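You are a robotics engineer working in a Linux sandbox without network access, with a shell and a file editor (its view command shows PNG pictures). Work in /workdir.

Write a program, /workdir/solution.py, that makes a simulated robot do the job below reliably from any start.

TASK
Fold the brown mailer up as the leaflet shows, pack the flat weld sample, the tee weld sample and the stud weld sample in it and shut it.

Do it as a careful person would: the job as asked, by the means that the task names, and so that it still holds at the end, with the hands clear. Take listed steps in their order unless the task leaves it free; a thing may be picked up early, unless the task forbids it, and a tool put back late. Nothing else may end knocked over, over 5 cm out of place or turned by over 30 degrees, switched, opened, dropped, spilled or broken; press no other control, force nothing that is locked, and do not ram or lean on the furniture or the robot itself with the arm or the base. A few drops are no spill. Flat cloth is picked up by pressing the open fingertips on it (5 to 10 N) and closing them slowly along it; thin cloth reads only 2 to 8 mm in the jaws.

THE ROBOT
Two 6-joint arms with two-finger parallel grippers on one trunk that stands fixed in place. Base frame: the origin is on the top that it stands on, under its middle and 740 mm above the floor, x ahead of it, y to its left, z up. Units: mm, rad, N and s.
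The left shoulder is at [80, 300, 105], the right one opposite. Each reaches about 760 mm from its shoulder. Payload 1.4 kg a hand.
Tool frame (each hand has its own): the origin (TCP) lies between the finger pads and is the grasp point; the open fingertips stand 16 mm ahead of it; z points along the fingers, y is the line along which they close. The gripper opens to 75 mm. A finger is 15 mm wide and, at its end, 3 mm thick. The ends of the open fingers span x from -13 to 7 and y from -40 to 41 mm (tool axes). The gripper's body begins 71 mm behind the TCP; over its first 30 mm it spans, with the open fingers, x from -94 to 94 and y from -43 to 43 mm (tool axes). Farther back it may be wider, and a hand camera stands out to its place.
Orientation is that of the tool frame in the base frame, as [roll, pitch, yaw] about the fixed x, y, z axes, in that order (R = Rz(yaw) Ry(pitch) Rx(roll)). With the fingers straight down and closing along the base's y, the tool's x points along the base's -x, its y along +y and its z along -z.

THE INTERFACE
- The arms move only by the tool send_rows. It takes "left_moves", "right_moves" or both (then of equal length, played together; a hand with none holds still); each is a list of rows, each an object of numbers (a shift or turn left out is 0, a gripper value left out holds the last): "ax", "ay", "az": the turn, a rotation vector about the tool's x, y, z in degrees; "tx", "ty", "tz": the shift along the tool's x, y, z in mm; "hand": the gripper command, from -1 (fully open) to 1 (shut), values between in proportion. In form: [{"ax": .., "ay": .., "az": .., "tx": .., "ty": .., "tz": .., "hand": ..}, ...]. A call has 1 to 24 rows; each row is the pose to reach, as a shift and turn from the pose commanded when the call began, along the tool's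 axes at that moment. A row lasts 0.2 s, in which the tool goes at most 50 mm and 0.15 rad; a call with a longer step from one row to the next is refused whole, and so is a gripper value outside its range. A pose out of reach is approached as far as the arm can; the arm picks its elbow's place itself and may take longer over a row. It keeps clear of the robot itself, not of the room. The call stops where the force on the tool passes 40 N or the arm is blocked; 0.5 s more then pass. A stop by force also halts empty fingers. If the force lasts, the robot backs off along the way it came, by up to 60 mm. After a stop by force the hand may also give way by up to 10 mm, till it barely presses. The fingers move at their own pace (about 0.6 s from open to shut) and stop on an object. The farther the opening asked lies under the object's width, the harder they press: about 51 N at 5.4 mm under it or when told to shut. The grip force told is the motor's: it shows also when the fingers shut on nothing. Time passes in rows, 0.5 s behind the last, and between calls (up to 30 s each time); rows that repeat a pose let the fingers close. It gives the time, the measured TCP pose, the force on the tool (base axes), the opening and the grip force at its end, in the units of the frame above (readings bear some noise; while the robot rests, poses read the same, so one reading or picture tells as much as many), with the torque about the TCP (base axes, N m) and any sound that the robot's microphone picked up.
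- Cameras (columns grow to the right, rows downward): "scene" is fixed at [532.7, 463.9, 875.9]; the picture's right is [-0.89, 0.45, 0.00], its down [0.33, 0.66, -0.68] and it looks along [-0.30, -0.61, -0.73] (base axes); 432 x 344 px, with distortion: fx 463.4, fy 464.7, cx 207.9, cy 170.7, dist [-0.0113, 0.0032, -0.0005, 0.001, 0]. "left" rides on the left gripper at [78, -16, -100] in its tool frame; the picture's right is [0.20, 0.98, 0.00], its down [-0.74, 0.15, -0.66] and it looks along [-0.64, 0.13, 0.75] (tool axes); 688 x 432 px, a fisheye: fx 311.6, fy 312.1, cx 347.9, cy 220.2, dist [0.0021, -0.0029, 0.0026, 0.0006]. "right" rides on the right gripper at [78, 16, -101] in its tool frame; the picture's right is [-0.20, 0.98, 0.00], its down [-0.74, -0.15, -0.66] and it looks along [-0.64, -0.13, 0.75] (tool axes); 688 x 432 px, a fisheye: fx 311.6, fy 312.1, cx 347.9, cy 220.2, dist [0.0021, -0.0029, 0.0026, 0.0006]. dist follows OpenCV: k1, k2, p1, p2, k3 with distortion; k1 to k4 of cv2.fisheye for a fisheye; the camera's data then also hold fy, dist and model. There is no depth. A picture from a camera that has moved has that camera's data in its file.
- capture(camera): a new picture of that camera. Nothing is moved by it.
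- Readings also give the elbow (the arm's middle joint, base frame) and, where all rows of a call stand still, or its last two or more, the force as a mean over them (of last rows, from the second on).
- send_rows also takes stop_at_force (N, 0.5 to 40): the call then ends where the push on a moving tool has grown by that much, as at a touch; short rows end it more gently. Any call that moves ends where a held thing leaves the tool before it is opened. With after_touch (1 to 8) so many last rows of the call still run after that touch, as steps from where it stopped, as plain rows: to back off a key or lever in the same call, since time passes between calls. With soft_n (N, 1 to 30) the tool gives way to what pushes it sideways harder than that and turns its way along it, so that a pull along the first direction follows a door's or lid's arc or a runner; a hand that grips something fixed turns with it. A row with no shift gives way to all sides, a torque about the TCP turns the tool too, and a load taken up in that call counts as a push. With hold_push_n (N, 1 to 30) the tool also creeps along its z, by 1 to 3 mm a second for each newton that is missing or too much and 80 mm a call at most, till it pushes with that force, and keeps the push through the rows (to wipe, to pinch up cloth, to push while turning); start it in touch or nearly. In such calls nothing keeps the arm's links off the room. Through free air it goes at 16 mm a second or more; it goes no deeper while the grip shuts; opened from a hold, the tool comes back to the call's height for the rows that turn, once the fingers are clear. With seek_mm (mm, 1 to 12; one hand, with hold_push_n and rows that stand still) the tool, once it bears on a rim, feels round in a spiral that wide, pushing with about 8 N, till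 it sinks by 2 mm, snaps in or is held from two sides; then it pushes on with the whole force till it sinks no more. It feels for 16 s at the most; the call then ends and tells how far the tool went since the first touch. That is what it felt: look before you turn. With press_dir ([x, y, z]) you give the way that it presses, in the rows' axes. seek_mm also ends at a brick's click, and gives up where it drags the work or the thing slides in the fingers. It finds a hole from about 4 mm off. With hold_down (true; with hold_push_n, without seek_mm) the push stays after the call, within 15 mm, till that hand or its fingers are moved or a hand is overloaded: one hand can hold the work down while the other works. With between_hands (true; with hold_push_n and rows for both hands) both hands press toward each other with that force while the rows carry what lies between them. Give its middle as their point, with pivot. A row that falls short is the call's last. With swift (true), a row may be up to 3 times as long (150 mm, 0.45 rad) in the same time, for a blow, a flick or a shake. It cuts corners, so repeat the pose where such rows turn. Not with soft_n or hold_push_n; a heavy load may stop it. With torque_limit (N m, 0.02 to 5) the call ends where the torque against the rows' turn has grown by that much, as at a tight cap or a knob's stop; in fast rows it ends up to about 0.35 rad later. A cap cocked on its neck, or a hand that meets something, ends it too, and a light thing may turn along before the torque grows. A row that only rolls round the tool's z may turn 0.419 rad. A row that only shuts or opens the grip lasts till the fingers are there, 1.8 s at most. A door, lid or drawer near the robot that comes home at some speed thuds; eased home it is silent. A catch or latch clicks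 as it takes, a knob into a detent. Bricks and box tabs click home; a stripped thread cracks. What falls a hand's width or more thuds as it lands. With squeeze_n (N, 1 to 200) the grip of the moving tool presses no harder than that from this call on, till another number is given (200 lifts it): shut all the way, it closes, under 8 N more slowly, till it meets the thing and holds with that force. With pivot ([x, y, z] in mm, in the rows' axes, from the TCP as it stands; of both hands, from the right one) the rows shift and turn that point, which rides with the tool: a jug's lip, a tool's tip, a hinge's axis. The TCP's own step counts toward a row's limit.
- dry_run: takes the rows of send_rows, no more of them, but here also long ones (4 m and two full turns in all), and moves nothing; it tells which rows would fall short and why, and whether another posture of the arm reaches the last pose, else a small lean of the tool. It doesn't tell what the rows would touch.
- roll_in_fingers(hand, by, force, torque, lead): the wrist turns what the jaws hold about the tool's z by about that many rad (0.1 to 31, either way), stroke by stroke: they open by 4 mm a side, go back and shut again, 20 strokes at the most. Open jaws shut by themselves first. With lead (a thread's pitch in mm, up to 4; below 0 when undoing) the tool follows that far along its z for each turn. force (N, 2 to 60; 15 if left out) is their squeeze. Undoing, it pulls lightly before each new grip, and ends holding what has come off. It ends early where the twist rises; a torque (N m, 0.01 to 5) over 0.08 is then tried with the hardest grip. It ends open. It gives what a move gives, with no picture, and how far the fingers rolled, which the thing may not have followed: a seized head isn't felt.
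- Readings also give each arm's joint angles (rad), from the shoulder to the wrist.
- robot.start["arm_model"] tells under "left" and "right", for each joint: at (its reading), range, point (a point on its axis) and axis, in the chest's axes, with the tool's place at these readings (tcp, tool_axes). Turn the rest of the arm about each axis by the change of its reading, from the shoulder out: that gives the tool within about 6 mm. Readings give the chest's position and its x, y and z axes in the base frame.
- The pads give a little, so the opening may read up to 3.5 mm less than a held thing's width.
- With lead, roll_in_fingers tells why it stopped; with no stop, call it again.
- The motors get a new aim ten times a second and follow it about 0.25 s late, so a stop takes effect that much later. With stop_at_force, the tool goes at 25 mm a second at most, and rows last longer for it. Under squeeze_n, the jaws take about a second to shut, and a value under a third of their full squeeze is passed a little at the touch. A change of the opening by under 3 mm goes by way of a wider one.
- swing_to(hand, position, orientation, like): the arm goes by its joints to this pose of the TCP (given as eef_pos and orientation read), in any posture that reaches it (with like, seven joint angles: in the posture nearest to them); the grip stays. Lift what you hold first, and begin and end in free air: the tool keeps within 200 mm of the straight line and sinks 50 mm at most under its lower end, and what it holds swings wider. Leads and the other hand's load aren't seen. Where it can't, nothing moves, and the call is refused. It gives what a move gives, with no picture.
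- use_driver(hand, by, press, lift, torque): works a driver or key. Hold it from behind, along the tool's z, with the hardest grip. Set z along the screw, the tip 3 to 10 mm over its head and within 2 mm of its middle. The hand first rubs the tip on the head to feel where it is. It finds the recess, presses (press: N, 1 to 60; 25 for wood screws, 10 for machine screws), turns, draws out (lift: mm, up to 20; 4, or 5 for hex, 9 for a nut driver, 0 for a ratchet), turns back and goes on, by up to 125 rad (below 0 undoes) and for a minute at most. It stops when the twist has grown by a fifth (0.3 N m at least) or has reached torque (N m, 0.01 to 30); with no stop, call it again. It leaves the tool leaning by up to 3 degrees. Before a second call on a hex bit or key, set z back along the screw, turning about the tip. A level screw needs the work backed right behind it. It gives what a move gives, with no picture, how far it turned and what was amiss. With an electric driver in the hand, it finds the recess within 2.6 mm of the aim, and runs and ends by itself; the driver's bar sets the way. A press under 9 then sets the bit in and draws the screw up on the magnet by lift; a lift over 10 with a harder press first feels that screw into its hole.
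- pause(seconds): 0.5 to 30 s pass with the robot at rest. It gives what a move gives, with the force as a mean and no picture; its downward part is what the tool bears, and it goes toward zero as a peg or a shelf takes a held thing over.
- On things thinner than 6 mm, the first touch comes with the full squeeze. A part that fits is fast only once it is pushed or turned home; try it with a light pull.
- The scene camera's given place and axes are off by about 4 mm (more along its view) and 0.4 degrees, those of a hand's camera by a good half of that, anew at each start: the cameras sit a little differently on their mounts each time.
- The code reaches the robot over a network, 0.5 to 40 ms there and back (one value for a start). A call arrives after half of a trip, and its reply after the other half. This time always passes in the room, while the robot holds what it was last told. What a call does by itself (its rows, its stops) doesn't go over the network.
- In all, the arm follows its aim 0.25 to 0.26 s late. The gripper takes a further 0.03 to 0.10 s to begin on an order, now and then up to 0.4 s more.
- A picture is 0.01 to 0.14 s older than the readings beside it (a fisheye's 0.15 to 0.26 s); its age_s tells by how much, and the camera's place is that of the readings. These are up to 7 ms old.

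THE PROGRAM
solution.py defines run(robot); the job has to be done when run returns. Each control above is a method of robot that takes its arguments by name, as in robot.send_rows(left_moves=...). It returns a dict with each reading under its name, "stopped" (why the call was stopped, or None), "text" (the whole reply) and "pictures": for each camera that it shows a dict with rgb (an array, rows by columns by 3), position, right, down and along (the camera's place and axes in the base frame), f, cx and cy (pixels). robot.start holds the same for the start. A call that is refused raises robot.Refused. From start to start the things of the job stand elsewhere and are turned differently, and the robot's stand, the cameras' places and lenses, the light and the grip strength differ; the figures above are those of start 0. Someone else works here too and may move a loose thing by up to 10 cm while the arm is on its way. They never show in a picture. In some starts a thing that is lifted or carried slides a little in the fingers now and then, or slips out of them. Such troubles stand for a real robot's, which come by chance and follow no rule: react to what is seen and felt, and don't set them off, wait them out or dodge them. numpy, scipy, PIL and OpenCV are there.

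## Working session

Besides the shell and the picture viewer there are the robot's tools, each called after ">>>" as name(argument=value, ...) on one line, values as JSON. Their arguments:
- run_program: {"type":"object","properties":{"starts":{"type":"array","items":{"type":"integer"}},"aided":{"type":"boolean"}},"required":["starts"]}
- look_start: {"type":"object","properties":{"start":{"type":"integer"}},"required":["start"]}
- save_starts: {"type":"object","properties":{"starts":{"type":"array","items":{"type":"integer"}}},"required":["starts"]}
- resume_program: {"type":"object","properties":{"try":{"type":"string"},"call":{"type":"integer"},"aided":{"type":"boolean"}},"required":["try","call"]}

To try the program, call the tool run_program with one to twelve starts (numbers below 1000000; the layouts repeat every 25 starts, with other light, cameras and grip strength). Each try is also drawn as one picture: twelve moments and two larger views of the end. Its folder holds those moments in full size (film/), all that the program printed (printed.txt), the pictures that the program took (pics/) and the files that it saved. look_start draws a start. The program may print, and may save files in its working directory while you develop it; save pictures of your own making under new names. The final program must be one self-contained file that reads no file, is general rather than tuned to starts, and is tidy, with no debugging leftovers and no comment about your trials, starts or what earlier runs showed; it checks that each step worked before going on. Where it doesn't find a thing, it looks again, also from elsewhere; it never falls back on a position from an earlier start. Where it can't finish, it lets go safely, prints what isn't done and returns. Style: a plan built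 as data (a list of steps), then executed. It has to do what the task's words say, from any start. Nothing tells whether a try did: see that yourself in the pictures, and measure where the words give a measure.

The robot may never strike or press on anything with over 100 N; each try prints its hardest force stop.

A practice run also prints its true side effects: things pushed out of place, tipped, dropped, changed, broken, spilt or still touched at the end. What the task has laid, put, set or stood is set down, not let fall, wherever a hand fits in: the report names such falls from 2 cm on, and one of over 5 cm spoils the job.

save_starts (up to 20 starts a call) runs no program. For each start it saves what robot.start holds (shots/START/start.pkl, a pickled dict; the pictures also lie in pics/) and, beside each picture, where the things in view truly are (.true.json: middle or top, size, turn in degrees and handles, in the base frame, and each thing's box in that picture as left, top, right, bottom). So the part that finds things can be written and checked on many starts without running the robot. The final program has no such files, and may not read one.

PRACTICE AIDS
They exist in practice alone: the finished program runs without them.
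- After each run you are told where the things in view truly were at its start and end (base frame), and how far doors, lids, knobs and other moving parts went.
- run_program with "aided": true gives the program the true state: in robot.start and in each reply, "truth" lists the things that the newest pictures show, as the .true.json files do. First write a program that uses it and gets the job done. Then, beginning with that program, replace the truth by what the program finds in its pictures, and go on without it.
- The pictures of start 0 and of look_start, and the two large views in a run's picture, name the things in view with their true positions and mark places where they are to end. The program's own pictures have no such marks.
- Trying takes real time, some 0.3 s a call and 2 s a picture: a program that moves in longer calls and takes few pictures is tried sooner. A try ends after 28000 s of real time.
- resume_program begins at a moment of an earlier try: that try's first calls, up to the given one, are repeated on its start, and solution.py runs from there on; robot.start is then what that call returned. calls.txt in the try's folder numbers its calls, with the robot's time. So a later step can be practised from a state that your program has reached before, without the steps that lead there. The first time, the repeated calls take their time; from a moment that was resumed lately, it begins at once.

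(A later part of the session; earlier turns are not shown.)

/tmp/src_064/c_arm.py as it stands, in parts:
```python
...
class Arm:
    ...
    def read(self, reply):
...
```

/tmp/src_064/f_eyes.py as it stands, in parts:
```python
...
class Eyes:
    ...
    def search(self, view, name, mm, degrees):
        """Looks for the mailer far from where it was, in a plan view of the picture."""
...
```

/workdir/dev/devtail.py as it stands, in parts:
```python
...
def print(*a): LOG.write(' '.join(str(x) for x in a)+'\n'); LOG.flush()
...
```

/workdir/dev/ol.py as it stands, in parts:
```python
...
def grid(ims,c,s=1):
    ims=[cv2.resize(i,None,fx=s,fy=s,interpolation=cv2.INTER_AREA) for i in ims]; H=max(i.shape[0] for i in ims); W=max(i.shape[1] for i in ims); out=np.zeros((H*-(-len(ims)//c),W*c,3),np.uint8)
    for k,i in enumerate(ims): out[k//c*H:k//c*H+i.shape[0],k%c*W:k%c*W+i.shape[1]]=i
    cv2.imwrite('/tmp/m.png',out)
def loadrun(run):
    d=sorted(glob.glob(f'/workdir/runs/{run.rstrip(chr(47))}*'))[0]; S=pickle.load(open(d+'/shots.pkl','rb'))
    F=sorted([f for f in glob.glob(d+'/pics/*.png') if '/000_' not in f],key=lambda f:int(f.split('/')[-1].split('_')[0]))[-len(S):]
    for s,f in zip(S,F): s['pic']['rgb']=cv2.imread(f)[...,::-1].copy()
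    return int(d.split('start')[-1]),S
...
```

```bash
cd /workdir; sed -n 330,480p src/f_eyes.py; python3 - <<'E'
import glob,re
# all looks with big errors
for f in sorted(glob.glob('/workdir/runs/06[34]_start*/log.txt')):
    for l in open(f):
        m=re.search(r'look (\w) (FAILED )?s(-?\d+) d (-?\d+),(-?\d+),(-?\d+)',l)
        if m and not m.group(2) and (abs(int(m.group(4)))>12 or abs(int(m.group(5)))>12 or abs(int(m.group(6)))>6): print(f.split('/')[-2],re.sub(' +',' ',l)[:70].strip())
E
```

```text
                edge = np.float32(np.minimum((across - lengthwise) / 0.04, 1).clip(0) * usable)
                edge = cv2.dilate(edge, np.ones((3, 3), np.uint8))
                maps[layer, k] = edge - cv2.blur(edge, (15, 15))
        best = []
        for yaw in np.arange(-degrees, degrees + 1, 3):
            cells = np.round(apply(turn(UP, yaw), arms)[:, :2] / cell).astype(int) + margin
            bins = np.round((np.degrees(np.arctan2(along[:, 1], along[:, 0])) + yaw) / 15).astype(int) % 12
            score = sum(maps[layer, k][i:i + 2 * n + 1, j:j + 2 * n + 1]
                        for (i, j), layer, k in list(zip(cells, layers, bins))[::2])
            i, j = np.unravel_index(score.argmax(), score.shape)
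            best.append((score.max(), (i - n) * cell, (j - n) * cell, yaw))
        return mailer.place + max(best)[1:]

    def locate(self, view, name, mm, degrees):
        """Fits the mailer to a picture after a wide search. A small shift is put down to the camera."""
        state, doubt = self.state.copy(), self.doubt.copy()
        place = self.search(view, name, mm, degrees)
        self.state[PART["place"]] = place
        moves = self.edges(view, name).moves
        seen = moves @ (self.state - state)
        step = np.linalg.solve(np.linalg.inv(doubt) + moves.T @ moves / 900, moves.T @ seen / 900)
        if step @ np.linalg.solve(doubt, step) + np.sum((seen - moves @ step) ** 2) / 900 < (50 if self.unaimed(name) else 16):
            self.state, prior = state + step, state
        else:
            self.forget(PART["place"], place, [30, 30, 8])
            prior = self.state.copy()
        if self.fit(view, name, prior, 0.5 if self.unaimed(name) else 0.25):
            return True
        self.state, self.doubt = state, doubt
        return False

    def unaimed(self, name):
        return name in HANDS and np.trace(self.doubt[np.ix_(*[PART[name + " joints"]] * 2)]) > 18

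    def see_fingers(self, view, hand):
        """Learns from the open fingertips' pixels how the camera sits on its hand."""
        arm = self.rig.arms[hand]
        for sign in (-1, 1):
            tip = apply(inverse(view.given) @ arm.tcp, (6.5, sign * (arm.width / 2 + 1.5), 15.5))
            mount = self.state[PART[hand]]
            at = [view.pixels(apply(inverse(nudge(mount + step)), tip)) for step in np.vstack([np.zeros(6), np.eye(6)])]
            seen = view.fingertip(at[0])
            if seen is not None:
                moves = np.zeros((2, len(self.state)))
                moves[:, PART[hand]] = (at[1:] - at[0]).T
                self.measure(seen - at[0], moves, 0.7)

    def age(self, name):
        """Lets the passing errors fade as the arm moves, and the folded creases creep."""
        self.forget(PART["shake"], 0, UNKNOWNS["shake"])
        bent = PART["angles"][np.abs(self.state[PART["angles"]]) > 3]
        self.doubt[bent, bent] += 1
        if name in HANDS:
            joints, play = self.rig.arms[name].joints, PART[name + " play"]
            kept = np.exp(-np.linalg.norm(joints - self.posture[name]) / 0.8)
            self.posture[name] = joints
            self.state[play] *= kept
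            self.doubt[play, :] *= kept
            self.doubt[:, play] *= kept
            self.doubt[play, play] += (1 - kept ** 2) * np.square(UNKNOWNS[name + " play"])

    def tell_arms(self):
        self.rig.mailer = self.mailer
        for hand, arm in self.rig.arms.items():
            before = arm.tip()
            arm.offsets = np.radians(self.state[PART[hand + " joints"]] + self.state[PART[hand + " play"]])
            arm.footing = nudge(self.state[PART[hand + " footing"]])
            arm.goal = arm.tip() @ inverse(before) @ arm.goal

    def take(self, name):
        """A new picture. The table's colour in it is held near what that camera showed while the mailer lay flat."""
        self.rig.wait(0.5)
        self.age(name)
        view = View(self.rig.robot.capture(camera=name)["pictures"][name], self.rig.spheres())
        if name not in self.warm or self.mailer.angles["front"] < 5:
            self.warm[name] = max(view.warm, self.warm.get(name, 0))
        view.warm = np.clip(view.warm, self.warm[name] - 0.03, self.warm[name])
        return view

    def look(self, name):
        """Takes a picture and fits the mailer to it. Gives whether that worked."""
        view = self.take(name)
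        prior, fits = (self.state, self.doubt), []
        for case in self.cases if self.cases and name in HANDS else [{}]:
            self.state, self.doubt = map(np.copy, prior)
            for crease, values in case.items():
                self.expect(crease, *values)
            if not self.unaimed(name) and self.fit(view, name, self.state.copy()) or self.locate(view, name, 120, 30):
                fits.append((self.support, self.state, self.doubt))
        self.state, self.doubt = max(fits, key=lambda fit: fit[0])[1:] if fits else prior
        if fits and name in HANDS:
            self.cases = []
        self.tell_arms()
        self.last = view, self.camera(view, name)[0]
        return bool(fits)

    def glance(self, name):
        """Takes a picture for the samples alone."""
        view = self.take(name)
        self.tell_arms()
        self.last = view, self.camera(view, name)[0]

    def plan(self, middle, half, cell, inside=False):
        return Plan(*self.last, self.mailer, middle, half, cell, inside)

    def samples_in(self, plan):
        """The samples that a plan of the last picture shows, as {name: (fit, place)}."""
        found = {}
        for x, y, _ in plan.blobs(5):
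            rough = self.plan((x, y), 110, 2)
            fit, place, name = max((*rough.match(name, [(x, y, yaw) for yaw in range(0, PERIOD[name], 15)]), name)
                                   for name in SAMPLES)
            if fit > 0.45:
                fit, place = self.plan(place, 84, 1).match(name, [np.add(place, (0, 0, a)) for a in range(-10, 11, 2)])
                found[name] = max((fit, place), found.get(name, (0,)))
        return found

    def note_table(self):
        """Notes the samples and the free table in the last picture."""
        plan = self.plan(*TABLE, 5)
        self.table += plan.seen * np.where(plan.odd < 0.3, 1, -1)
        for name, sighting in self.samples_in(plan).items():
            self.sightings[name].append(sighting)

    def sample(self, name):
        """Where one clear sighting, or several that agree, put a sample; else None."""
        seen = self.sightings[name]
        weight, _, place = max([(sum(f - 0.45 for f, p in seen if distance(p, place) < 30), fit, place)
                                for fit, place in seen], default=(0, 0, None))
        return place if weight > 0.3 else None

    def sample_inside(self, name):
        """Where in the mailer's frame the last picture shows a sample on its floor; else None."""
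        x, y, yaw = self.mailer.place
        plan = self.plan((x, y), 170, 2, True)
        for known in set(self.packed) - {name}:
            plan.blank_out(known, self.on_table(self.packed[known]))
        fit, place = plan.match(name, [(x, y, yaw + a) for a in range(0, PERIOD[name], 10)])
        return (*apply(inverse(self.mailer.frame), (*place[:2], 0))[:2], place[2] - yaw) if fit > 0.45 else None

    def on_table(self, place):
        """A place in the mailer's frame, as one on the table."""
        return np.r_[apply(self.mailer.frame, (*place[:2], 0))[:2], place[2] + self.mailer.place[2]]

    def free(self, points):
        """How far points of the table are from anything that wasn't seen to be bare table."""
        i, j = np.moveaxis(np.round((points[..., :2] - TABLE[0] + TABLE[1]) / 5).astype(int), -1, 0)
        return 5 * cv2.distanceTransform(np.uint8(self.table > 0), cv2.DIST_L2, 3)[i, j]
```

```bash
cd /workdir; python3 - <<'E'
import glob,re
n=0;low=[]
for f in sorted(glob.glob('/workdir/runs/06[34]_start*/log.txt')):
    for l in open(f):
        l=re.sub(' +',' ',l)
        m=re.search(r'look (\w) (FAILED )?s(-?\d+) d (-?\d+),(-?\d+),(-?\d+)',l)
        if m and not m.group(2):
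            n+=1
            if int(m.group(3))<15: low.append((int(m.group(3)),max(abs(int(m.group(4))),abs(int(m.group(5))))))
            if (abs(int(m.group(4)))>12 or abs(int(m.group(5)))>12 or abs(int(m.group(6)))>6) and int(l.split()[0])>14: print(f.split('/')[-2],l[:70].strip())
print(n,sorted(low))
E
dev/L 064 15 500 640 170 | grep -v "^#" | cut -c1-150 | grep -E "=|look|Try|^--|Work|heard|click"
```

```text
063_start14 701 look l s11 d -35,72,-5
064_start21 737 look l s8 d -44,76,-1 inner+:89/87 top-:95/92
064_start21 746 look s s5 d 55,14,0 lid:-6/-0 inner+:89/87 top-:95/92
1822 [(-291, 1), (-250, 2), (-201, 1), (-183, 5), (-137, 2), (-126, 3), (-120, 4), (-104, 3), (-102, 1), (-90, 2), (-87, 3), (-72, 1), (-57, 7), (-51, 4), (-44, 1), (-35, 1), (-29, 1), (-26, 3), (-20, 7), (-12, 1), (-12, 1), (-7, 1), (-6, 1), (-2, 1), (0, 0), (1, 1), (5, 55), (8, 76), (11, 2), (11, 72)]
517 look l s78 d -2,-1,0 inner+:51/49 inner-:100/23 
526 l -81,-8,63 e -11,-6,-13 F 1,2,6 w0.0/42 fe-=87 
530 look l s15 d 0,-1,0 inner+:51/49 front ear-:90/87 top-:91/-1 inner-:88/23 
The left hand heard no click from its side's tab.
532 r 93,34,33 e 0,-8,0 F -3,-2,1 w26.1/0 t9z10 back=41 
533 r 94,-1,75 e -2,-7,-1 F 3,3,-1 w26.1/0 M253,-30,-127 t18z18 front=86 fe+=88 
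535 wait t24z23 fe+=86
536 look l FAILED s-188 d 8,6,-4 front ear+:90/86 inner+:51/49 front ear-:90/87 outer-:90/37 top-:91/-1 inner-:88/23 t24z23
539 look l FAILED s-359 d 8,6,-4 front ear+:90/86 inner+:51/49 front ear-:90/87 outer-:90/37 top-:91/-1 inner-:88/23 t24z23
541 look s FAILED s-109 d 8,6,-4 front:88/85 front ear+:90/86 inner+:51/49 front ear-:90/87 outer-:90/37 top-:91/-1 inner-:88/23 t25z23
Trying to fold the back wall and one side: the mailer isn't where it was.
543 look s FAILED s-247 d 8,6,-4 front:88/85 front ear+:90/86 inner+:51/49 front ear-:90/87 outer-:90/37 top-:91/-1 inner-:88/23 t25z23
548 look l FAILED s-264 d 2,9,-3 front:88/84 back:83/41 front ear+:90/86 front ear-:90/87 outer-:90/38 top-:91/-1 inner-:88/23 t41z36
551 look l FAILED s-202 d 2,9,-3 front:88/84 back:83/41 front ear+:90/86 inner+:51/49 front ear-:90/87 outer-:90/38 top-:91/-1 t41z36
554 look l FAILED s-88 d 2,9,-3 front:88/84 front ear+:90/86 inner+:51/49 front ear-:90/87 outer-:90/38 top-:91/-1 inner-:88/23 t41z36
557 look l FAILED s-249 d 2,9,-3 front:88/84 back:83/41 front ear+:90/86 front ear-:90/87 outer-:90/38 top-:91/-1 inner-:88/23 t41z36
561 look r FAILED s-112 d 2,9,-3 front:88/84 back:83/41 front ear+:90/86 front ear-:90/87 outer-:90/38 top-:91/-1 inner-:88/23 t41z36
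564 look r FAILED s-180 d 2,9,-3 front:88/84 back:83/41 front ear+:90/86 inner+:51/49 front ear-:90/87 outer-:90/38 t41z36
== 564 recovered t=976
572 l -91,-7,63 e -5,-4,-5 F 0,-3,1 w0.0/40 M250,-34,-129 t38z33 inner-=25 
573 l -88,-5,63 e -9,-8,-10 F 1,-6,0 w0.0/41 M247,-28,-132 t34z30 front=88 outer-=31 
575 l -90,-6,71 e -4,2,-4 F -1,1,-3 w0.0/41 M247,-31,-131 t41z35 outer-=37 
576 l -97,4,108 e -1,4,-4 F 1,-1,-2 w60.1/0 M227,-21,-138 t42z36 front=86 
578 look l FAILED s-51 d 31,-8,10 back:83/42 front ear+:90/86 outer-:52/37 top-:48/-1 inner-:66/25 t42z36
581 look l FAILED s-99 d 31,-8,10 back:83/42 front ear+:90/86 outer-:52/37 top-:48/-1 inner-:66/25 t42z36
583 look s FAILED s-90 d 31,-8,10 back:83/42 front ear+:90/86 outer-:52/37 top-:48/-1 inner-:66/25 t42z36
Working at a side: the mailer isn't where it was.
586 l -118,-1,69 e -1,1,-4 F -5,5,-1 w0.0/41 M217,-40,-137 t42z36 outer-=44 
589 l -123,-2,69 e -1,-10,-9 F -3,5,-1 w0.0/41 t42z36 outer-=46 
598 look l FAILED s-100 d 47,27,8 back:83/42 outer-:52/48 top-:50/-1 inner-:66/25 t42z37
601 look l FAILED s-94 d 47,27,8 outer-:52/48 top-:50/-1 inner-:66/25 t42z37
603 look s FAILED s-124 d 47,27,8 outer-:52/48 top-:50/-1 inner-:66/25 t42z37
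Working at a side: the mailer isn't where it was.
-- 603 roll_in
608 l -131,-8,49 e 0,-1,-1 F -4,5,0 w56.8/0 M209,-68,-135 t42z37 outer-=49 
609 l -135,-3,30 e 0,1,1 F 0,-5,-2 w55.8/0 M207,-77,-134 t43z37 outer-=56 
611 l -150,-4,13 e -1,3,2 F -1,-6,-1 w17.8/0 t43z37 outer-=58 top-=0 inner-=27 
614 l -153,-6,7 e -2,-22,-10 F 0,0,22 w0.0/8 t45z38 back=45 outer-=47 inner-=32 
617 l -156,-30,-3 e 0,7,6 F 0,-6,8 w0.0/8 M208,-81,-134 t46z39 inner-=35 
619 l -158,-7,13 e -2,-2,-1 F 0,4,-2 w13.9/0 M207,-86,-133 t45z38 outer-=53 inner-=31 
620 l -158,-7,13 e -2,-2,-1 F 0,-1,-1 w0.0/13 t45z38 outer-=48 
625 l -159,-30,-3 e 1,6,6 F 0,2,9 w5.9/0 t45z38 outer-=50 
626 l -157,-8,13 e 0,-4,-2 F 0,1,-3 w13.9/0 t45z38 outer-=54 
627 l -157,-8,13 e -1,-2,-1 F 1,7,0 w0.0/2 t45z38 outer-=49 
632 l -158,-29,-3 e 1,6,5 F 0,-4,12 w5.9/0 t45z38 outer-=51 
634 l -159,-10,13 e 0,-1,-1 F 0,-2,-3 w0.0/5 t45z38 outer-=48 
640 l -159,-10,13 e -2,-2,-2 F 1,6,-1 w13.9/0 t44z38 outer-=52 
```

```bash
cd /workdir; grep "^==" runs/064_start15/log.txt | sed -n 12,16p; dev/L 064 15 440 530 170 | grep -v "^#" | cut -c1-140 | grep -E "=|look|Try|^--|Work|heard|click"
```

```text
== 331 11 fold the second back ear t=588
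== 358 12 fold the first front ear t=641
== 384 13 fold the second front ear t=688
== 564 recovered t=976
== 963 recovered t=1738
445 l -91,-9,72 e -4,1,-3 F -4,6,1 w0.0/42 outer-=87 
447 l -91,-9,72 e -1,1,-1 F 0,0,-1 w0.0/42 outer-=90 
448 l -90,-6,71 e -1,-2,-2 F -5,4,3 w0.0/42 M256,-29,-128 be+=78 top-=6 
450 l -87,-4,71 e -2,-6,-4 F -10,0,12 w0.0/42 be-=100 fe-=107 top-=9 
451 l -85,-4,69 e -3,-6,-3 F -13,1,19 w0.0/42 be-=103 fe-=111 top-=13 
452 l -84,-4,67 e -4,-7,-2 F -11,0,22 w0.0/42 top-=15 
455 wait top-=11
456 l -114,1,125 e 1,4,0 F -1,1,-1 w0.0/42 M253,-29,-126 outer-=65 top-=2 
458 look l s27 d -1,1,-1 inner+:51/49 outer-:54/65 top-:51/2 inner-:36/33 
-- 458 roll_in
460 l -131,-9,135 e -1,-1,-2 F -2,5,2 w57.1/0 M255,-30,-127 inner-=30 
461 l -131,-9,75 e 2,-3,-1 F 0,-1,2 w57.1/0 be-=91 fe-=91 outer-=23 top-=-2 inner-=22 
465 l -71,-9,49 e 0,-2,-2 F -3,6,-1 w57.1/0 outer-=32 
466 l -65,-3,30 e -2,0,0 F 1,-1,1 w55.8/0 outer-=36 
478 l -82,2,7 e -4,-10,-6 F 2,5,18 w3.0/10 fe-=89 
482 l -86,-8,2 e 3,6,5 F 0,-3,1 w8.6/0 fe-=91 
517 look l s78 d -2,-1,0 inner+:51/49 inner-:100/23 
526 l -81,-8,63 e -11,-6,-13 F 1,2,6 w0.0/42 fe-=87 
530 look l s15 d 0,-1,0 inner+:51/49 front ear-:90/87 top-:91/-1 inner-:88/23 
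The left hand heard no click from its side's tab.
```

```bash
cd /workdir; dev/L 064 15 384 462 190 | grep -v "^#" | cut -c1-160 | grep -E "=|look|Try|^--|Work|heard|click"; echo; cat /tmp/pr.py
```

```text
384 look r s138 d 0,0,0 
== 384 13 fold the second front ear t=688
389 look l s184 d 0,1,0 
398 look l s286 d -1,1,0 
403 look r s255 d -1,0,0 
405 r 27,-62,40 e -2,10,0 F -2,-7,5 w2.6/12 M270,-27,160 front=90 
412 look r s312 d -1,1,0 
416 look r s235 d -1,1,0 inner+:51/49 
423 r 84,34,33 e 4,-10,0 F 3,-3,13 w2.0/55 M258,-29,-130 t2z4 front=88 back=86 be+=86 
424 r 90,36,33 e 3,-10,-2 F 1,-6,22 w2.0/54 be+=76 
428 look l s187 d -1,1,0 
430 l -187,-12,20 e 5,2,1 F 1,-4,8 w24.4/6 inner-=54 
431 l -155,-16,35 e 0,5,-1 F -2,3,0 w2.0/50 M260,-29,-131 outer-=4 top-=8 inner-=77 
433 l -106,-10,101 e 0,2,-3 F -1,3,-6 w2.0/54 M258,-29,-129 t1z4 outer-=75 top-=-3 inner-=10 
435 l -137,-8,85 e 3,0,0 F 2,0,1 w2.0/55 t2z4 outer-=51 top-=1 inner-=32 
436 l -136,-9,85 e 1,0,-2 F 1,1,0 w50.5/0 outer-=41 
439 look l s212 d -1,1,0 inner+:51/49 inner-:36/32 
445 l -91,-9,72 e -4,1,-3 F -4,6,1 w0.0/42 outer-=87 
447 l -91,-9,72 e -1,1,-1 F 0,0,-1 w0.0/42 outer-=90 
448 l -90,-6,71 e -1,-2,-2 F -5,4,3 w0.0/42 M256,-29,-128 be+=78 top-=6 
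450 l -87,-4,71 e -2,-6,-4 F -10,0,12 w0.0/42 be-=100 fe-=107 top-=9 
451 l -85,-4,69 e -3,-6,-3 F -13,1,19 w0.0/42 be-=103 fe-=111 top-=13 
452 l -84,-4,67 e -4,-7,-2 F -11,0,22 w0.0/42 top-=15 
455 wait top-=11
456 l -114,1,125 e 1,4,0 F -1,1,-1 w0.0/42 M253,-29,-126 outer-=65 top-=2 
458 look l s27 d -1,1,-1 inner+:51/49 outer-:54/65 top-:51/2 inner-:36/33 
-- 458 roll_in
460 l -131,-9,135 e -1,-1,-2 F -2,5,2 w57.1/0 M255,-30,-127 inner-=30 
461 l -131,-9,75 e 2,-3,-1 F 0,-1,2 w57.1/0 be-=91 fe-=91 outer-=23 top-=-2 inner-=22 

import re,glob,sys
for d in sorted(glob.glob('/workdir/runs/063_start*'),key=lambda s:int(s.split('start')[1])):
    L=[re.sub(r' +',' ',l.rstrip()) for l in open(d+'/log.txt')]
    idx=[i for i,l in enumerate(L) if l.startswith('--') and 'roll_in' in l]
    for i in idx:
        blk=L[i-11:i]
        if not any('w0.0' in l and re.search(r'top.=',l) for l in blk): continue
        print('##',d.split('_')[-1])
        for l in blk:
            if 'w0.0' in l and re.search(r'(top|outer).=',l): print('  ',re.sub(r'w0.0/\d+ ','',l)[:90])
            elif 'wait' in l: print('  ',l[:60])
            elif 'look' in l and l is blk[-1]: print('  ',' '.join(re.findall(r' d \S+|top.:\S+|inner.:\S+',l)))
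```

```bash
cd /workdir; cat > /tmp/pr4.py <<'E'
import re,glob,sys
for d in sorted(glob.glob('/workdir/runs/%s_start*'%sys.argv[1]),key=lambda s:int(s.split('start')[1])):
    L=[re.sub(r' +',' ',l.rstrip()) for l in open(d+'/log.txt')]
    idx=[i for i,l in enumerate(L) if l.startswith('--') and 'roll_in' in l]
    for i in idx[:3]:
        blk=L[i-16:i]
        if not any('w0.0' in l and re.search(r'top.=',l) for l in blk): continue
        out=[]
        for l in blk:
            m=re.search(r' e (\S+) F (\S+)',l); t=re.search(r'top.=(-?\d+)',l); e=re.findall(r'[bf]e.=\d+',l)
            if t: out.append((m.group(1) if m else 'w')+'>'+t.group(1)+(str(e).replace("'",'') if e else ''))
        lk=[l for l in blk if 'look' in l][-1]
        print(d.split('start')[-1],L[i].split()[1],' '.join(out),'|',' '.join(re.findall(r' s-?\d+| d \S+',lk)))
E
python3 /tmp/pr4.py 064; python3 /tmp/pr2.py 064 2 3 9 13 24 16 19 20 21 23 7 | cut -c1-150 | head -60
```

```text
2 681 -3,7,4>1 1,0,-1>6 1,-1,-2>11 2,-1,-3>28[be-=97, fe-=102] 2,-2,-2>46[fe-=106] 3,-2,-3>78 2,-2,-2>82 2,-3,-3>86 -1,9,-2>51 |  s51  d -1,-1,-1
2 777 -1,4,4>0 -2,0,0>6 -2,-1,-1>10 -3,-2,-1>24[be+=93, fe+=96] -4,-3,-1>45 -4,-3,-2>73 -4,-3,-2>84 -3,-3,-2>88 0,9,2>52 |  s91  d -2,1,0
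3 500 1,4,2>2 -8,5,-1>-2 -1,2,-1>1 2,0,0>3 3,-1,-1>9 3,-2,-1>20 3,-2,-1>33 4,-2,-2>74 3,-2,-2>81 3,-3,-2>87 1,5,-2>51 |  s61  d -2,1,-1
3 605 1,5,5>1 7,7,3>-2[be+=86] 2,7,4>1 -1,1,0>6 -1,0,-1>12[be+=91] -2,-1,-2>28[be+=94, fe+=99] -2,-1,-2>46[fe+=102] -3,-1,-2>78 -2,-1,-2>83 -2,-2,-2>87 1,10,0>52 |  s112  d 1,-1,0
7 442 0,-1,0>1 1,-1,-1>6 2,-2,-1>13[be-=91] 2,-2,-2>27[be-=94, fe-=95] 3,-3,-3>70[fe-=97] 2,-3,-3>78 2,-3,-2>83 2,-4,-2>88 -1,6,-2>52 |  s69  d -2,1,-1
7 542 0,2,2>6 3,2,1>-3 0,2,3>0 -2,1,0>5 -2,1,-1>11 -2,0,-1>20[be+=94, fe+=98] -3,0,-2>44[fe+=101] -3,0,-2>74 -3,-1,-2>83 -3,-1,-2>87 0,10,1>51 |  s94  d -1,2,0
9 562 -1,3,2>5 -7,3,0>-2 -2,3,1>0 1,0,0>6 2,0,-1>11 2,-1,-2>30 2,-1,-2>50 2,-2,-3>78 2,-2,-2>84 2,-2,-2>88 1,9,-1>52 |  s97  d -2,0,0
9 657 1,3,2>-0 -1,1,1>3 -2,1,0>9 -1,0,-1>15[be+=93, fe+=96] -2,0,0>33[fe+=101] -3,0,-2>73 -3,0,-1>82 -2,0,-2>87[fe+=98] 0,6,2>52 |  s94  d -1,-1,0
13 496 -9,3,-2>-2 0,0,-2>1 2,0,-1>6 2,-1,-1>9 3,-2,-2>25[be-=94, fe-=96] 3,-2,-2>45[fe-=98] 3,-2,-2>76 3,-2,-2>82 3,-3,-3>88 2,5,-1>52 |  s74  d -1,1,-1
13 588 5,5,3>-2 1,5,4>0 -1,0,0>5 -2,0,-1>12[be+=92, fe+=93] -2,-1,-2>28[be+=95, fe+=100] -3,-1,-2>51[fe+=104] -3,-1,-3>77 -2,-1,-2>83 -2,-1,-2>87 3,11,2>52 |  s96  d 0,0,-1
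15 458 0,5,-1>8 0,2,-3>-3 3,0,0>1 -1,-2,-2>6[be+=78] -2,-6,-4>9[be-=100, fe-=107] -3,-6,-3>13[be-=103, fe-=111] -4,-7,-2>15 w>11 1,4,0>2 |  s27  d -1,1,-1
16 516 0,4,2>6 -5,4,0>-3 -1,4,2>0 1,-1,-1>7 2,-2,-2>13[be-=93] 3,-2,-3>32[be-=105, fe-=95] 4,-3,-4>70[be-=108] 3,-2,-3>78 2,-3,-2>82 2,-4,-3>84 w>87[be-=104] 2,6,-1>50[fe-=91] |  s91  d -1,1,0
16 606 2,3,2>-3 -1,3,4>0 0,2,0>5 -2,1,-1>11[be+=104, fe+=104] -3,1,-1>22[be+=111, fe+=112] -4,1,-2>48[be+=114, fe+=115] -4,1,-2>74 -3,1,-1>78 -3,1,-1>82 0,8,1>48 |  s95  d 0,1,-1
19 451 0,4,-1>10 2,3,-4>-3 5,0,0>1 1,1,1>4 2,0,-1>11 3,0,-2>22 2,-1,-2>41 3,-1,-3>74 3,-1,-2>82 3,-1,-2>87 1,8,0>51 |  s90  d -2,0,-1
19 540 0,3,-1>9 -3,4,-3>-3[be+=88] -4,1,1>1 0,-1,0>6[be+=90] -2,-2,-2>13 -2,-2,-2>29[be+=93, fe+=95] -3,-3,-2>51 -2,-3,-3>75 -2,-3,-2>83 -2,-3,-2>88 0,7,0>52 |  s78  d -1,-1,0
20 443 -1,-1,-3>10 -1,6,-4>-3 0,4,-2>1 0,0,-2>10 1,0,-3>22 2,-1,-4>52 2,-1,-5>75 0,-1,-4>79 0,-2,-4>83 -1,-3,-6>87 2,6,-4>51 |  s91  d -1,0,0
20 534 0,4,2>4 3,4,0>-3 0,4,3>0 -1,2,1>3 -1,1,-1>7 -1,1,-1>15[be+=92, fe+=93] -1,1,-1>31[fe+=97] -1,1,0>47 -2,1,-1>79 -2,1,-2>86 1,9,1>51 |  s98  d 0,-2,0
21 477 0,1,2>5 -4,1,1>-3 -1,0,2>1 1,1,0>4 2,1,-1>10 3,0,-2>25 3,0,-2>43 3,0,-3>76 3,0,-2>83 3,-1,-2>87 -1,8,-1>52 |  s79  d -2,0,0
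21 568 -1,4,3>4 2,6,1>-3 0,4,3>0 -1,2,0>7 -2,1,0>13[be+=92, fe+=94] -2,1,-1>30[be+=96, fe+=103] -3,1,-2>59[fe+=107] -3,1,-2>77 -2,0,-1>83 -2,0,-1>86 w>89[fe+=104] -1,5,2>52 |  s113  d 0,0,0
23 503 0,1,2>4 -6,1,-1>-2 1,0,3>-0 3,1,1>4 4,0,0>9 4,0,-1>22 4,0,-1>44 5,0,-2>75 4,0,-1>83 4,0,-1>87 1,6,1>52 |  s73  d -1,0,0
23 591 0,2,2>3 5,2,0>-3 1,1,2>0 -2,2,2>3 -3,2,0>9 -3,1,0>14[be+=93, fe+=95] -3,1,0>36[fe+=99] -3,1,0>54 -4,1,-1>84 -4,1,-1>89 -1,8,1>52 |  s64  d 0,0,0
24 499 0,2,0>10 3,0,-3>-3 4,-4,1>1 3,-1,-1>8 4,-2,-1>13[be-=93] 4,-3,-3>32[be-=98] 5,-3,-3>58 4,-3,-3>76 4,-4,-2>82 4,-4,-2>87 0,8,-2>51 |  s97  d -2,0,-1
24 592 1,3,2>0 -2,1,0>4 -2,1,-1>9[be+=94, fe+=94] -3,1,-1>14[be+=109, fe+=110] -3,0,-1>30[be+=112, fe+=113] -4,1,-1>60 -4,1,-1>77[be+=108, fe+=109] -4,1,-1>81 w>84[be+=103, fe+=104] 0,9,1>48 |  s119  d 0,-1,0
## 2 l
[x64 y3 z31 F-2 w55.7/0 o89 t67 i56] [x66 y5 z22 F0 w48.0/1 o86 t74 i64] [x88 y25 z31 F13 w2.2/56 o89 i96] [x79 y5 z13 F0 w14.4/0 t70 i106] [x82 y5 z1
[x82 y5 z10 F0 w9.6/9 ] [x82 y-3 z0 F18 w9.6/9 ] [x83 y-3 z1 F19 w9.0/55 ] CLICK [x82 y3 z5 F7 w9.0/55 i100] 

## 2 r
[x67 y1 z32 F-2 w53.8/1 t71 i51] [x67 y2 z25 F0 w48.3/1 t78 i55] [x83 y-6 z20 F18 w9.0/57 i93] [x83 y-6 z20 F21 w8.6/56 t72 i103] [x82 y1 z15 F-1 w9.0
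[x82 y-6 z11 F1 w9.3/11 ] CLICK [x82 y-10 z1 F16 w9.3/9 t80 i100] [x82 y-10 z1 F15 w8.6/56 ] [x82 y-6 z5 F0 w8.6/57 ] 

## 3 l
[x65 y2 z33 F1 w56.0/0 t64 i56] [x67 y6 z25 F0 w50.9/1 o85 t71 i63] [x67 y5 z22 F4 w47.9/1 i66] [x79 y6 z12 F1 w18.7/11 o89 t79 i90] [x87 y25 z31 F20 
CLICK [x83 y3 z9 F1 w9.2/34 ] [x83 y-6 z-1 F21 w9.1/33 ] [x83 y-6 z-1 F19 w8.8/57 ] [x83 y1 z6 F12 w8.7/57 t81] [x81 y0 z5 F9 w14.6/0 i98] 

## 3 r
[x68 y3 z29 F2 w55.9/0 o84 t70 i56] [x69 y5 z22 F2 w48.1/1 o87 t77 i61] [x83 y-4 z19 F19 w8.6/57 o89 i95] [x83 y4 z14 F-3 w14.2/1 t72 i103] [x84 y4 z1

## 9 l
[x64 y1 z30 F1 w55.9/0 o90 t68 i55] [x67 y3 z22 F-1 w48.0/1 o86 t76 i62] [x78 y3 z13 F0 w19.2/14 o89 t81 i87] [x80 y3 z13 F0 w15.1/10 t74 i99] [x80 y3

## 9 r
[x66 y0 z29 F2 w55.9/0 t67 i59] [x70 y1 z20 F1 w47.5/3 t72 i70] [x68 y1 z21 F-1 w48.0/1 i68] [x78 y1 z13 F0 w19.2/10 t80 i88] [x84 y-5 z20 F19 w8.6/55

## 13 l
[x66 y-2 z32 F0 w56.8/5 t66 i55] [x69 y0 z23 F-1 w46.2/1 t73 i65] [x88 y26 z29 F14 w2.3/51 t70 i106] [x83 y3 z12 F1 w9.9/5 i110] CLICK [x85 y-5 z0 F17

## 13 r
[x65 y-1 z33 F5 w56.4/1 t66 i52] [x68 y1 z23 F3 w46.2/1 o88 t76 i61] [x79 y2 z15 F0 w18.5/6 t80 i89] [x81 y1 z15 F0 w14.9/8 t74 i99] [x81 y1 z15 F0 w1
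[x82 y3 z13 F0 w9.2/17 ] CLICK [x83 y-4 z3 F21 w9.2/17 t81 i99] [x84 y-4 z3 F21 w8.9/51 ] [x83 y2 z10 F12 w8.6/51 ] 

## 24 l
[x65 y-2 z30 F2 w55.9/0 o88 t76 i46] [x68 y0 z22 F2 w45.4/0 t83 i55] [x88 y26 z31 F15 w2.2/60 t75 i97] [x83 y1 z12 F3 w13.9/0 t70 i108] [x83 y2 z11 F0

## 24 r
[x65 y-1 z33 F1 w58.9/0 o86 t65 i55] [x69 y1 z24 F0 w46.6/0 t70 i67] [x78 y0 z16 F5 w19.9/30 o89 t85 i82] [x82 y-6 z20 F15 w8.7/60 t71 i104] [x85 y0 z

## 16 l
[x65 y3 z31 F0 w55.8/1 o90 t68 i54] [x67 y5 z22 F0 w48.4/0 o87 t74 i63] [x79 y5 z15 F4 w18.6/10 o89 t80 i88] [x89 y22 z31 F19 w2.2/52 t70 i108] [x82 y

## 16 r
[x65 y2 z32 F4 w56.2/0 t67 i53] [x68 y4 z23 F0 w50.8/2 o86 t74 i61] [x67 y4 z22 F-1 w48.2/1 i63] [x78 y3 z16 F4 w20.0/24 o89 t84 i82] [x85 y-3 z20 F23

## 19 l
[x65 y-1 z31 F3 w55.7/0 o90 t75 i45] [x68 y2 z22 F0 w47.9/0 o87 t82 i55] [x89 y27 z30 F20 w2.1/60 o89 t76 i95] [x81 y5 z12 F3 w14.3/1 t71 i104] [x83 y

## 19 r
[x66 y1 z32 F0 w55.9/0 o88 t77 i44] [x68 y3 z24 F0 w50.7/0 t83 i50] [x68 y3 z23 F2 w47.9/1 i52] [x80 y2 z15 F5 w18.5/5 t80 i89] [x84 y-6 z20 F18 w8.7/

## 20 l
[x65 y-2 z31 F1 w56.3/0 o90 t73 i48] [x67 y3 z22 F2 w50.6/0 o87 t81 i54] [x90 y24 z31 F20 w2.2/51 o89 t77 i94] [x90 y25 z31 F18 w2.2/50 t71 i104] [x90

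## 20 r
[x66 y4 z31 F2 w56.0/0 o84 t69 i54] [x68 y5 z23 F1 w50.6/0 o86 t73 i61] [x68 y4 z23 F0 w48.3/1 t71 i65] [x78 y3 z16 F2 w20.5/22 o89 t87 i78] [x84 y-5 

## 21 l
[x65 y1 z33 F2 w56.0/0 t68 i51] [x67 y3 z23 F0 w48.0/0 o86 t75 i62] [x78 y4 z15 F7 w20.2/21 o89 t84 i82] [x89 y26 z32 F17 w2.2/53 t72 i103] [x82 y4 z1

## 21 r
[x64 y3 z32 F2 w58.9/0 o86 t70 i52] [x67 y5 z24 F2 w46.7/2 t75 i63] [x78 y4 z16 F2 w20.2/19 o89 t84 i82] [x85 y-5 z20 F20 w9.0/53 t70 i105 t94] [x81 y

## 23 l
[x65 y0 z32 F2 w56.2/1 o90 t66 i54] [x67 y3 z23 F1 w47.9/1 o86 t74 i62] [x78 y4 z13 F2 w19.3/15 o89 t81 i87] [x81 y4 z13 F6 w15.6/12 t74 i98] [x84 y5 
```

```bash
cd /workdir; grep "^==" runs/064_start9/log.txt | cut -c4-50 | tr '\n' ';'; echo; grep "^==" runs/064_start2/log.txt | cut -c4-50 | head -12 | tr '\n' ';'; echo; awk '/17 pack the tee/{f=1} f' runs/064_start9/log.txt | sed 's/  */ /g' | grep -E "stud|Try|^--|sample|^==" | cut -c1-150 | head -60
```

```text
2 0 find the mailer t=1;14 1 aim the right hand t=18;27 2 aim the left hand t=38;58 3 clear the flat sample away t=89;123 4 clear the tee sample away t=189;151 recovered t=225;189 5 clear the stud sample away t=273;232 6 raise the front wall t=359;263 7 square the front wall t=420;295 8 raise the first side's edge t=484;327 9 raise the second side's edge t=542;396 10 fold the first back ear t=675;441 11 fold the second back ear t=768;467 12 fold the first front ear t=820;490 13 fold the second front ear t=864;611 14 fold the back wall and one side t=1042;699 15 fold the other side t=1172;741 16 pack the flat sample t=1234;764 17 pack the tee sample t=1263;795 recovered t=1296;944 recovered t=1521;1207 GAVE UP 18 t=1956;
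2 0 find the mailer t=1;11 1 aim the right hand t=16;24 2 aim the left hand t=40;63 3 clear the flat sample away t=107;93 4 clear the tee sample away t=148;170 recovered t=273;245 recovered t=400;284 5 clear the stud sample away t=452;339 6 raise the front wall t=559;369 7 square the front wall t=617;401 8 raise the first side's edge t=679;434 9 raise the second side's edge t=739;
== 764 17 pack the tee sample t=1263
768 samples stud 0.89 d-1,0,-1
773 samples stud 0.69 d-1,-1,-1
776 l -289,-38,24 e 1,4,0 F 1,0,-3 w12.0/54 stud:233,284,29/84/t1 
777 l -289,-38,32 e 2,4,-1 F 0,0,-5 w12.0/55 stud:233,284,36/84/t1 
778 l -289,-38,100 e 2,5,-4 F 0,-2,-2 w0.0/42 stud:238,291,30/-80/t97 
779 l 17,-16,100 e -305,-21,-2 F 2,1,2 w0.0/42 stud:237,295,29/100/t90 STOP stopped in row 1 (left hand): the held thing left the tool; the commanded 
Trying to pack the stud sample: the stud sample isn't in the left hand.
== 795 recovered t=1296
799 samples tee 0.63 d-9,249,127
803 samples stud 0.72 d-2,-19,170
806 samples tee 0.63 d-31,260,-158 flat 0.62 d-261,447,89
809 samples stud 0.73 d-5,18,1 flat 0.55 d-228,449,89
812 samples tee 0.60 d-31,254,-133
816 samples flat 0.49 d381,-637,-1
819 samples stud 0.76 d6,14,-34 flat 0.52 d-1,0,1
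823 samples tee 0.56 d-23,251,-62 flat 0.63 d-231,449,89
827 samples tee 0.62 d-14,250,97 flat 0.62 d-260,447,89
830 samples stud 0.71 d-2,-19,172
833 samples stud 0.89 d4,-19,-177 flat 0.56 d-73,457,89
837 samples tee 0.64 d-24,247,-103
841 samples stud 0.73 d-6,18,3 flat 0.59 d-225,448,89
844 samples stud 0.71 d-2,-19,170
847 samples tee 0.62 d-15,251,97 flat 0.60 d-228,447,-89
851 samples tee 0.61 d-30,255,-137
854 samples 
857 samples tee 0.55 d-383,-99,-88
861 samples tee 0.47 d-487,26,7
865 samples tee 0.62 d-15,251,97 flat 0.62 d-260,448,89
868 samples flat 0.55 d479,-628,-1
872 samples tee 0.60 d-31,254,-137
876 samples 
880 samples flat 0.67 d-624,380,-1
884 samples flat 0.63 d-624,-396,-1
887 samples 
890 samples flat 0.63 d-628,-765,-1
894 samples tee 0.53 d-459,38,81
899 samples flat 0.49 d4,1,-1
903 samples 
906 samples 
909 samples flat 0.48 d-12,449,89
912 samples flat 0.53 d388,-633,-38
915 samples stud 0.77 d6,14,-34 flat 0.52 d-1,1,1
919 samples tee 0.57 d-23,251,-62 flat 0.63 d-228,449,89
923 samples tee 0.62 d-14,251,101 flat 0.60 d-227,446,-89
926 samples stud 0.71 d-2,-20,172
929 samples stud 0.88 d4,-18,-177 flat 0.56 d-73,458,89
933 samples tee 0.64 d-24,248,-103
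Trying to pack the stud sample: the stud sample isn't where it was seen.
== 944 recovered t=1521
961 samples stud 0.73 d-6,17,3 flat 0.57 d-227,448,89
964 samples stud 0.70 d-2,-19,172
967 samples tee 0.62 d-14,252,101 flat 0.61 d-226,446,89
971 samples tee 0.60 d-31,254,-137
975 samples flat 0.50 d307,-496,89
978 samples tee 0.55 d-382,-100,-88
982 samples tee 0.47 d-488,27,11 flat 0.48 d-479,160,25
986 samples tee 0.62 d-16,251,97 flat 0.60 d-227,447,-89
989 samples flat 0.56 d480,-628,-1
993 samples tee 0.60 d-31,254,-137
```

```bash
cd /workdir; cat src/e_z_samples.py; dev/L 064 9 124 190 170 | grep -E "stud|Try" | cut -c1-150; python3 - <<'E'
exec(open('/workdir/dev/ol.py').read())
st,S=loadrun('064_start9')
ims=[s['pic']['rgb'][...,::-1] for s in S if s.get('calls',s.get('call',0)) in range(768,842)]
print(S[0].keys(),len(ims))
grid(ims[:16],4,0.55)
E
```

```text
# ---------------------------------------------------------------- the samples
# Sample frames: origin under the middle, x along the bar, the tee's stem or the stud's shank, z up.

def block(x0, x1, half_width, z0, z1):
    return np.array([(x, y, z) for x in (x0, x1) for y in (-half_width, half_width) for z in (z0, z1)], float)


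def rod(x0, x1, radius, z):
    return np.array([(x, radius * cosd(a), z + radius * sind(a)) for x in (x0, x1) for a in range(0, 360, 36)])


SOLIDS = {"flat": [block(-50, 50, 15, 0, 16)],
          "tee": [block(-22, -12, 25, 0, 18), block(-12, 22, 5, 0, 18)],
          "stud": [block(-29, -21, 19, 0, 21), rod(-21, 21, 6.5, 10.5), rod(21, 29, 10.5, 10.5)]}
# name: (width in the jaws, weight in N, where along it the jaws may take it)
SAMPLES = {"flat": (30, 3.7, (0, 28, -28)), "tee": (10, 1.2, (7,)), "stud": (13, 0.9, (0,))}
HOPELESS = 125  # how awkward a grasp may be at the most
PERIOD = {"flat": 180, "tee": 360, "stud": 360}


def grasp(name, lean, roll, half, along):
    """The fingertips' pose in a sample's frame: leaning along it and across it, the sloping fingers clear of its ends."""
    across = SAMPLES[name][0]
    height = 4 + 5.5 * sind(lean) + abs(sind(roll)) * (across / 2 + 6)
    tip = turn(AHEAD, roll) @ pose((0, 0, 0), (-sind(lean), 0, -cosd(lean)), AHEAD)
    return shift(along, 0, height) @ turn(UP, half) @ shift(6.5 - lean / 3) @ tip


class Plan:
    """A picture laid flat on the table: where the table can be seen, and where something grey lies on it."""

    def __init__(self, view, camera, mailer, middle, half, cell, inside=False):
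        self.eye, self.cell, steps = camera[:3, 3], cell, np.arange(-half, half + 1, cell)
        self.ground = np.stack(np.meshgrid(steps + middle[0], steps + middle[1], [0.0], indexing="ij"), -1)[:, :, 0]
        at = view.pixels(apply(inverse(camera), self.ground))
        rgb = view.sample(view.smooth, at)
        grey, warmth = rgb.mean(2), rgb[..., 0] - rgb[..., 2]
        tint = warmth / (rgb[..., 0] + rgb[..., 2] + 20)
        seen = (view.sample(np.ones_like(view.grey), at) > 0.99) & (np.linalg.norm(at - view.middle, axis=2) < 335)
        seen &= np.linalg.norm(self.ground - self.eye, axis=2) < 2.6 * self.eye[2]
        seen &= (np.abs(np.abs(self.ground[..., :2]) - FOOT[0]) > FOOT[1]).any(2) | (self.ground[..., 0] < 0)
        if inside:
            seen &= (np.abs(apply(inverse(mailer.frame), self.ground))[..., :2] < (84, 54)).all(2)
        points = self.ground[seen] + CARD * UP
        seen[seen] = ~shadowed(view.blockers + (0, 0, 0, 2.5), self.eye, points) & ~covered(mailer.panels, self.eye, points)
        warm = np.percentile(tint[seen], 75) if inside and seen.any() else view.warm
        self.seen, self.wood = seen, seen & (tint > warm - 0.07)
        usual = [self.around(values) for values in (warmth, tint, grey)]
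        self.light = grey / usual[2].clip(8)
        paler = (usual[1] - tint - 0.025) / 0.04
        paler = paler - 0.6 if inside else np.minimum(paler, (0.8 - warmth / usual[0].clip(8)) / 0.25)
        self.metal = np.float32(np.maximum(paler, (0.58 - self.light) / 0.14).clip(0, 1) * seen)
        self.odd = 0.4 * self.metal if inside else np.float32(np.where(seen, np.maximum(self.metal, ~self.wood), 0.5))
        self.inside = inside

    def around(self, values):
        """The mean of some values over the wood and card nearby."""
        n = int(120 / self.cell) | 1
        weights = np.float32(self.wood) + 1e-4
        return cv2.blur(values * weights, (n, n)) / cv2.blur(weights, (n, n))

    def blobs(self, most):
        """The middles of small grey things, the clearest first."""
        score = cv2.GaussianBlur(self.metal, (0, 0), 10 / self.cell) - cv2.GaussianBlur(self.odd, (0, 0), 36 / self.cell)
        peaks = (score > 0.14) & (score == cv2.dilate(score, np.ones((int(75 / self.cell),) * 2, np.uint8)))
        return self.ground[peaks][np.argsort(-score[peaks])[:most]]

    def blank_out(self, name, place):
        """Leaves out a sample whose place is known."""
        shape = cv2.dilate(self.shape(name, np.array(place)), np.ones((3, 3), np.uint8))
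        i, j = np.round((place[:2] - self.ground[0, 0, :2]) / self.cell).astype(int) - len(shape) // 2
        for image in (self.metal, self.odd):
            image[i:i + len(shape), j:j + len(shape)] *= 1 - shape

    def shape(self, name, place):
        """A sample's outline as the camera would show it, in a square about its place."""
        half, n = 76, int(76 / self.cell)
        mask = np.zeros((2 * n + 1, 2 * n + 1), np.uint8)
        for solid in SOLIDS[name]:
            rays = apply(planar(*place), solid) - self.eye
            flat = (self.eye - rays * self.eye[2] / rays[:, 2:])[:, :2] - place[:2]
            cv2.fillConvexPoly(mask, cv2.convexHull(np.int32(8 * (flat[:, ::-1] + half) / self.cell)), 1, shift=3)
        return mask

    def match(self, name, places):
        """Slides a sample's outlines over the plan. Gives how well the best one fits, and its place."""
        best, ones = [], [np.ones((int(2 * mm / self.cell) | 1,) * 2, np.uint8) for mm in (3, 12)]
        for place in places:
            inside = self.shape(name, np.array(place))
            near, far = (cv2.dilate(inside, kernel) for kernel in ones)
            hit, stray = (cv2.matchTemplate(image, np.float32(mask), cv2.TM_CCORR)
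                          for image, mask in ((self.metal, inside), (self.odd, 1.5 * far - near - 0.5 * inside)))
            fit, n = hit / (inside.sum() + stray), len(inside)
            i, j = np.unravel_index(fit.argmax(), fit.shape)
            light = np.percentile(self.light[i:i + n, j:j + n][inside > 0], 70)
            unlike = {"flat": light - 0.85, "tee": 0.6 - light, "stud": light - 0.65}[name] * (not self.inside)
            best.append((fit[i, j] - max(0, unlike), (*self.ground[i + n // 2, j + n // 2, :2], place[2])))
        return max(best)


def footprint(name, place, margin=0):
    """Points that cover a sample's place on the table."""
    x, y = np.abs(np.vstack(SOLIDS[name])[:, :2]).max(0) + margin
    return apply(planar(*place), [(a, b, 0) for a in np.linspace(-x, x, 7) for b in (-y, 0, y)])
127 samples flat 0.88 d-1,1,0 stud 0.87 d0,-1,2
131 samples flat 0.71 d-2,0,0 stud 0.61 d0,-1,2
134 l 100,221,24 e 2,-2,-4 F 1,1,-4 w12.0/55 stud:363,49,24/168/t0 
135 l 100,221,32 e 2,-2,-5 F 1,-1,-4 w12.0/54 stud:363,49,31/168/t0 
136 l 100,221,48 e 2,-2,-3 F 2,-2,-3 w12.0/55 stud:363,49,48/168/t0 
137 l -37,454,48 e -4,0,1 F 1,-2,1 w12.0/55 stud:226,285,54/86/t1 
138 l -37,454,44 e -2,1,2 F 1,-2,1 w12.0/54 stud:228,286,51/85/t1 
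139 l -37,454,44 e 1,1,1 F 1,-1,2 w0.0/40 stud:234,288,11/74/t0 
Trying to clear the stud sample away: the stud sample isn't in the left hand.
168 samples stud 0.89 d-2,0,3 tee 0.55 d-6,-1,1 flat 0.52 d-117,162,-90
172 samples stud 0.89 d-1,0,1 flat 0.72 d-2,1,0
176 samples stud 0.82 d-1,-1,1 flat 0.64 d-1,0,0
179 l -35,444,24 e 3,1,-2 F 1,-1,-4 w12.0/54 stud:236,289,28/75/t0 
180 l -35,444,32 e 3,1,-2 F 0,-1,-5 w12.0/55 stud:236,289,36/75/t0 
181 l -35,444,48 e 2,1,-1 F 0,-1,-4 w12.0/55 stud:235,289,54/75/t0 
182 l -37,441,48 e -1,0,1 F 2,1,-1 w12.0/54 stud:228,286,55/83/t0 
184 l -37,441,44 e -2,1,0 F 0,-1,1 w12.0/54 stud:227,285,51/84/t1 
185 l -37,441,14 e -3,0,1 F 0,-1,2 w12.0/55 stud:227,285,21/85/t0 
187 l -37,441,4 e -2,1,0 F 2,0,5 w12.0/54 stud:228,285,11/85/t1 
== 189 5 clear the stud sample away t=273
dict_keys(['call', 'cam', 'pic', 'q', 'w', 'truth', 'seen', 'things', 'prior', 'cases', 'warm']) 19
```

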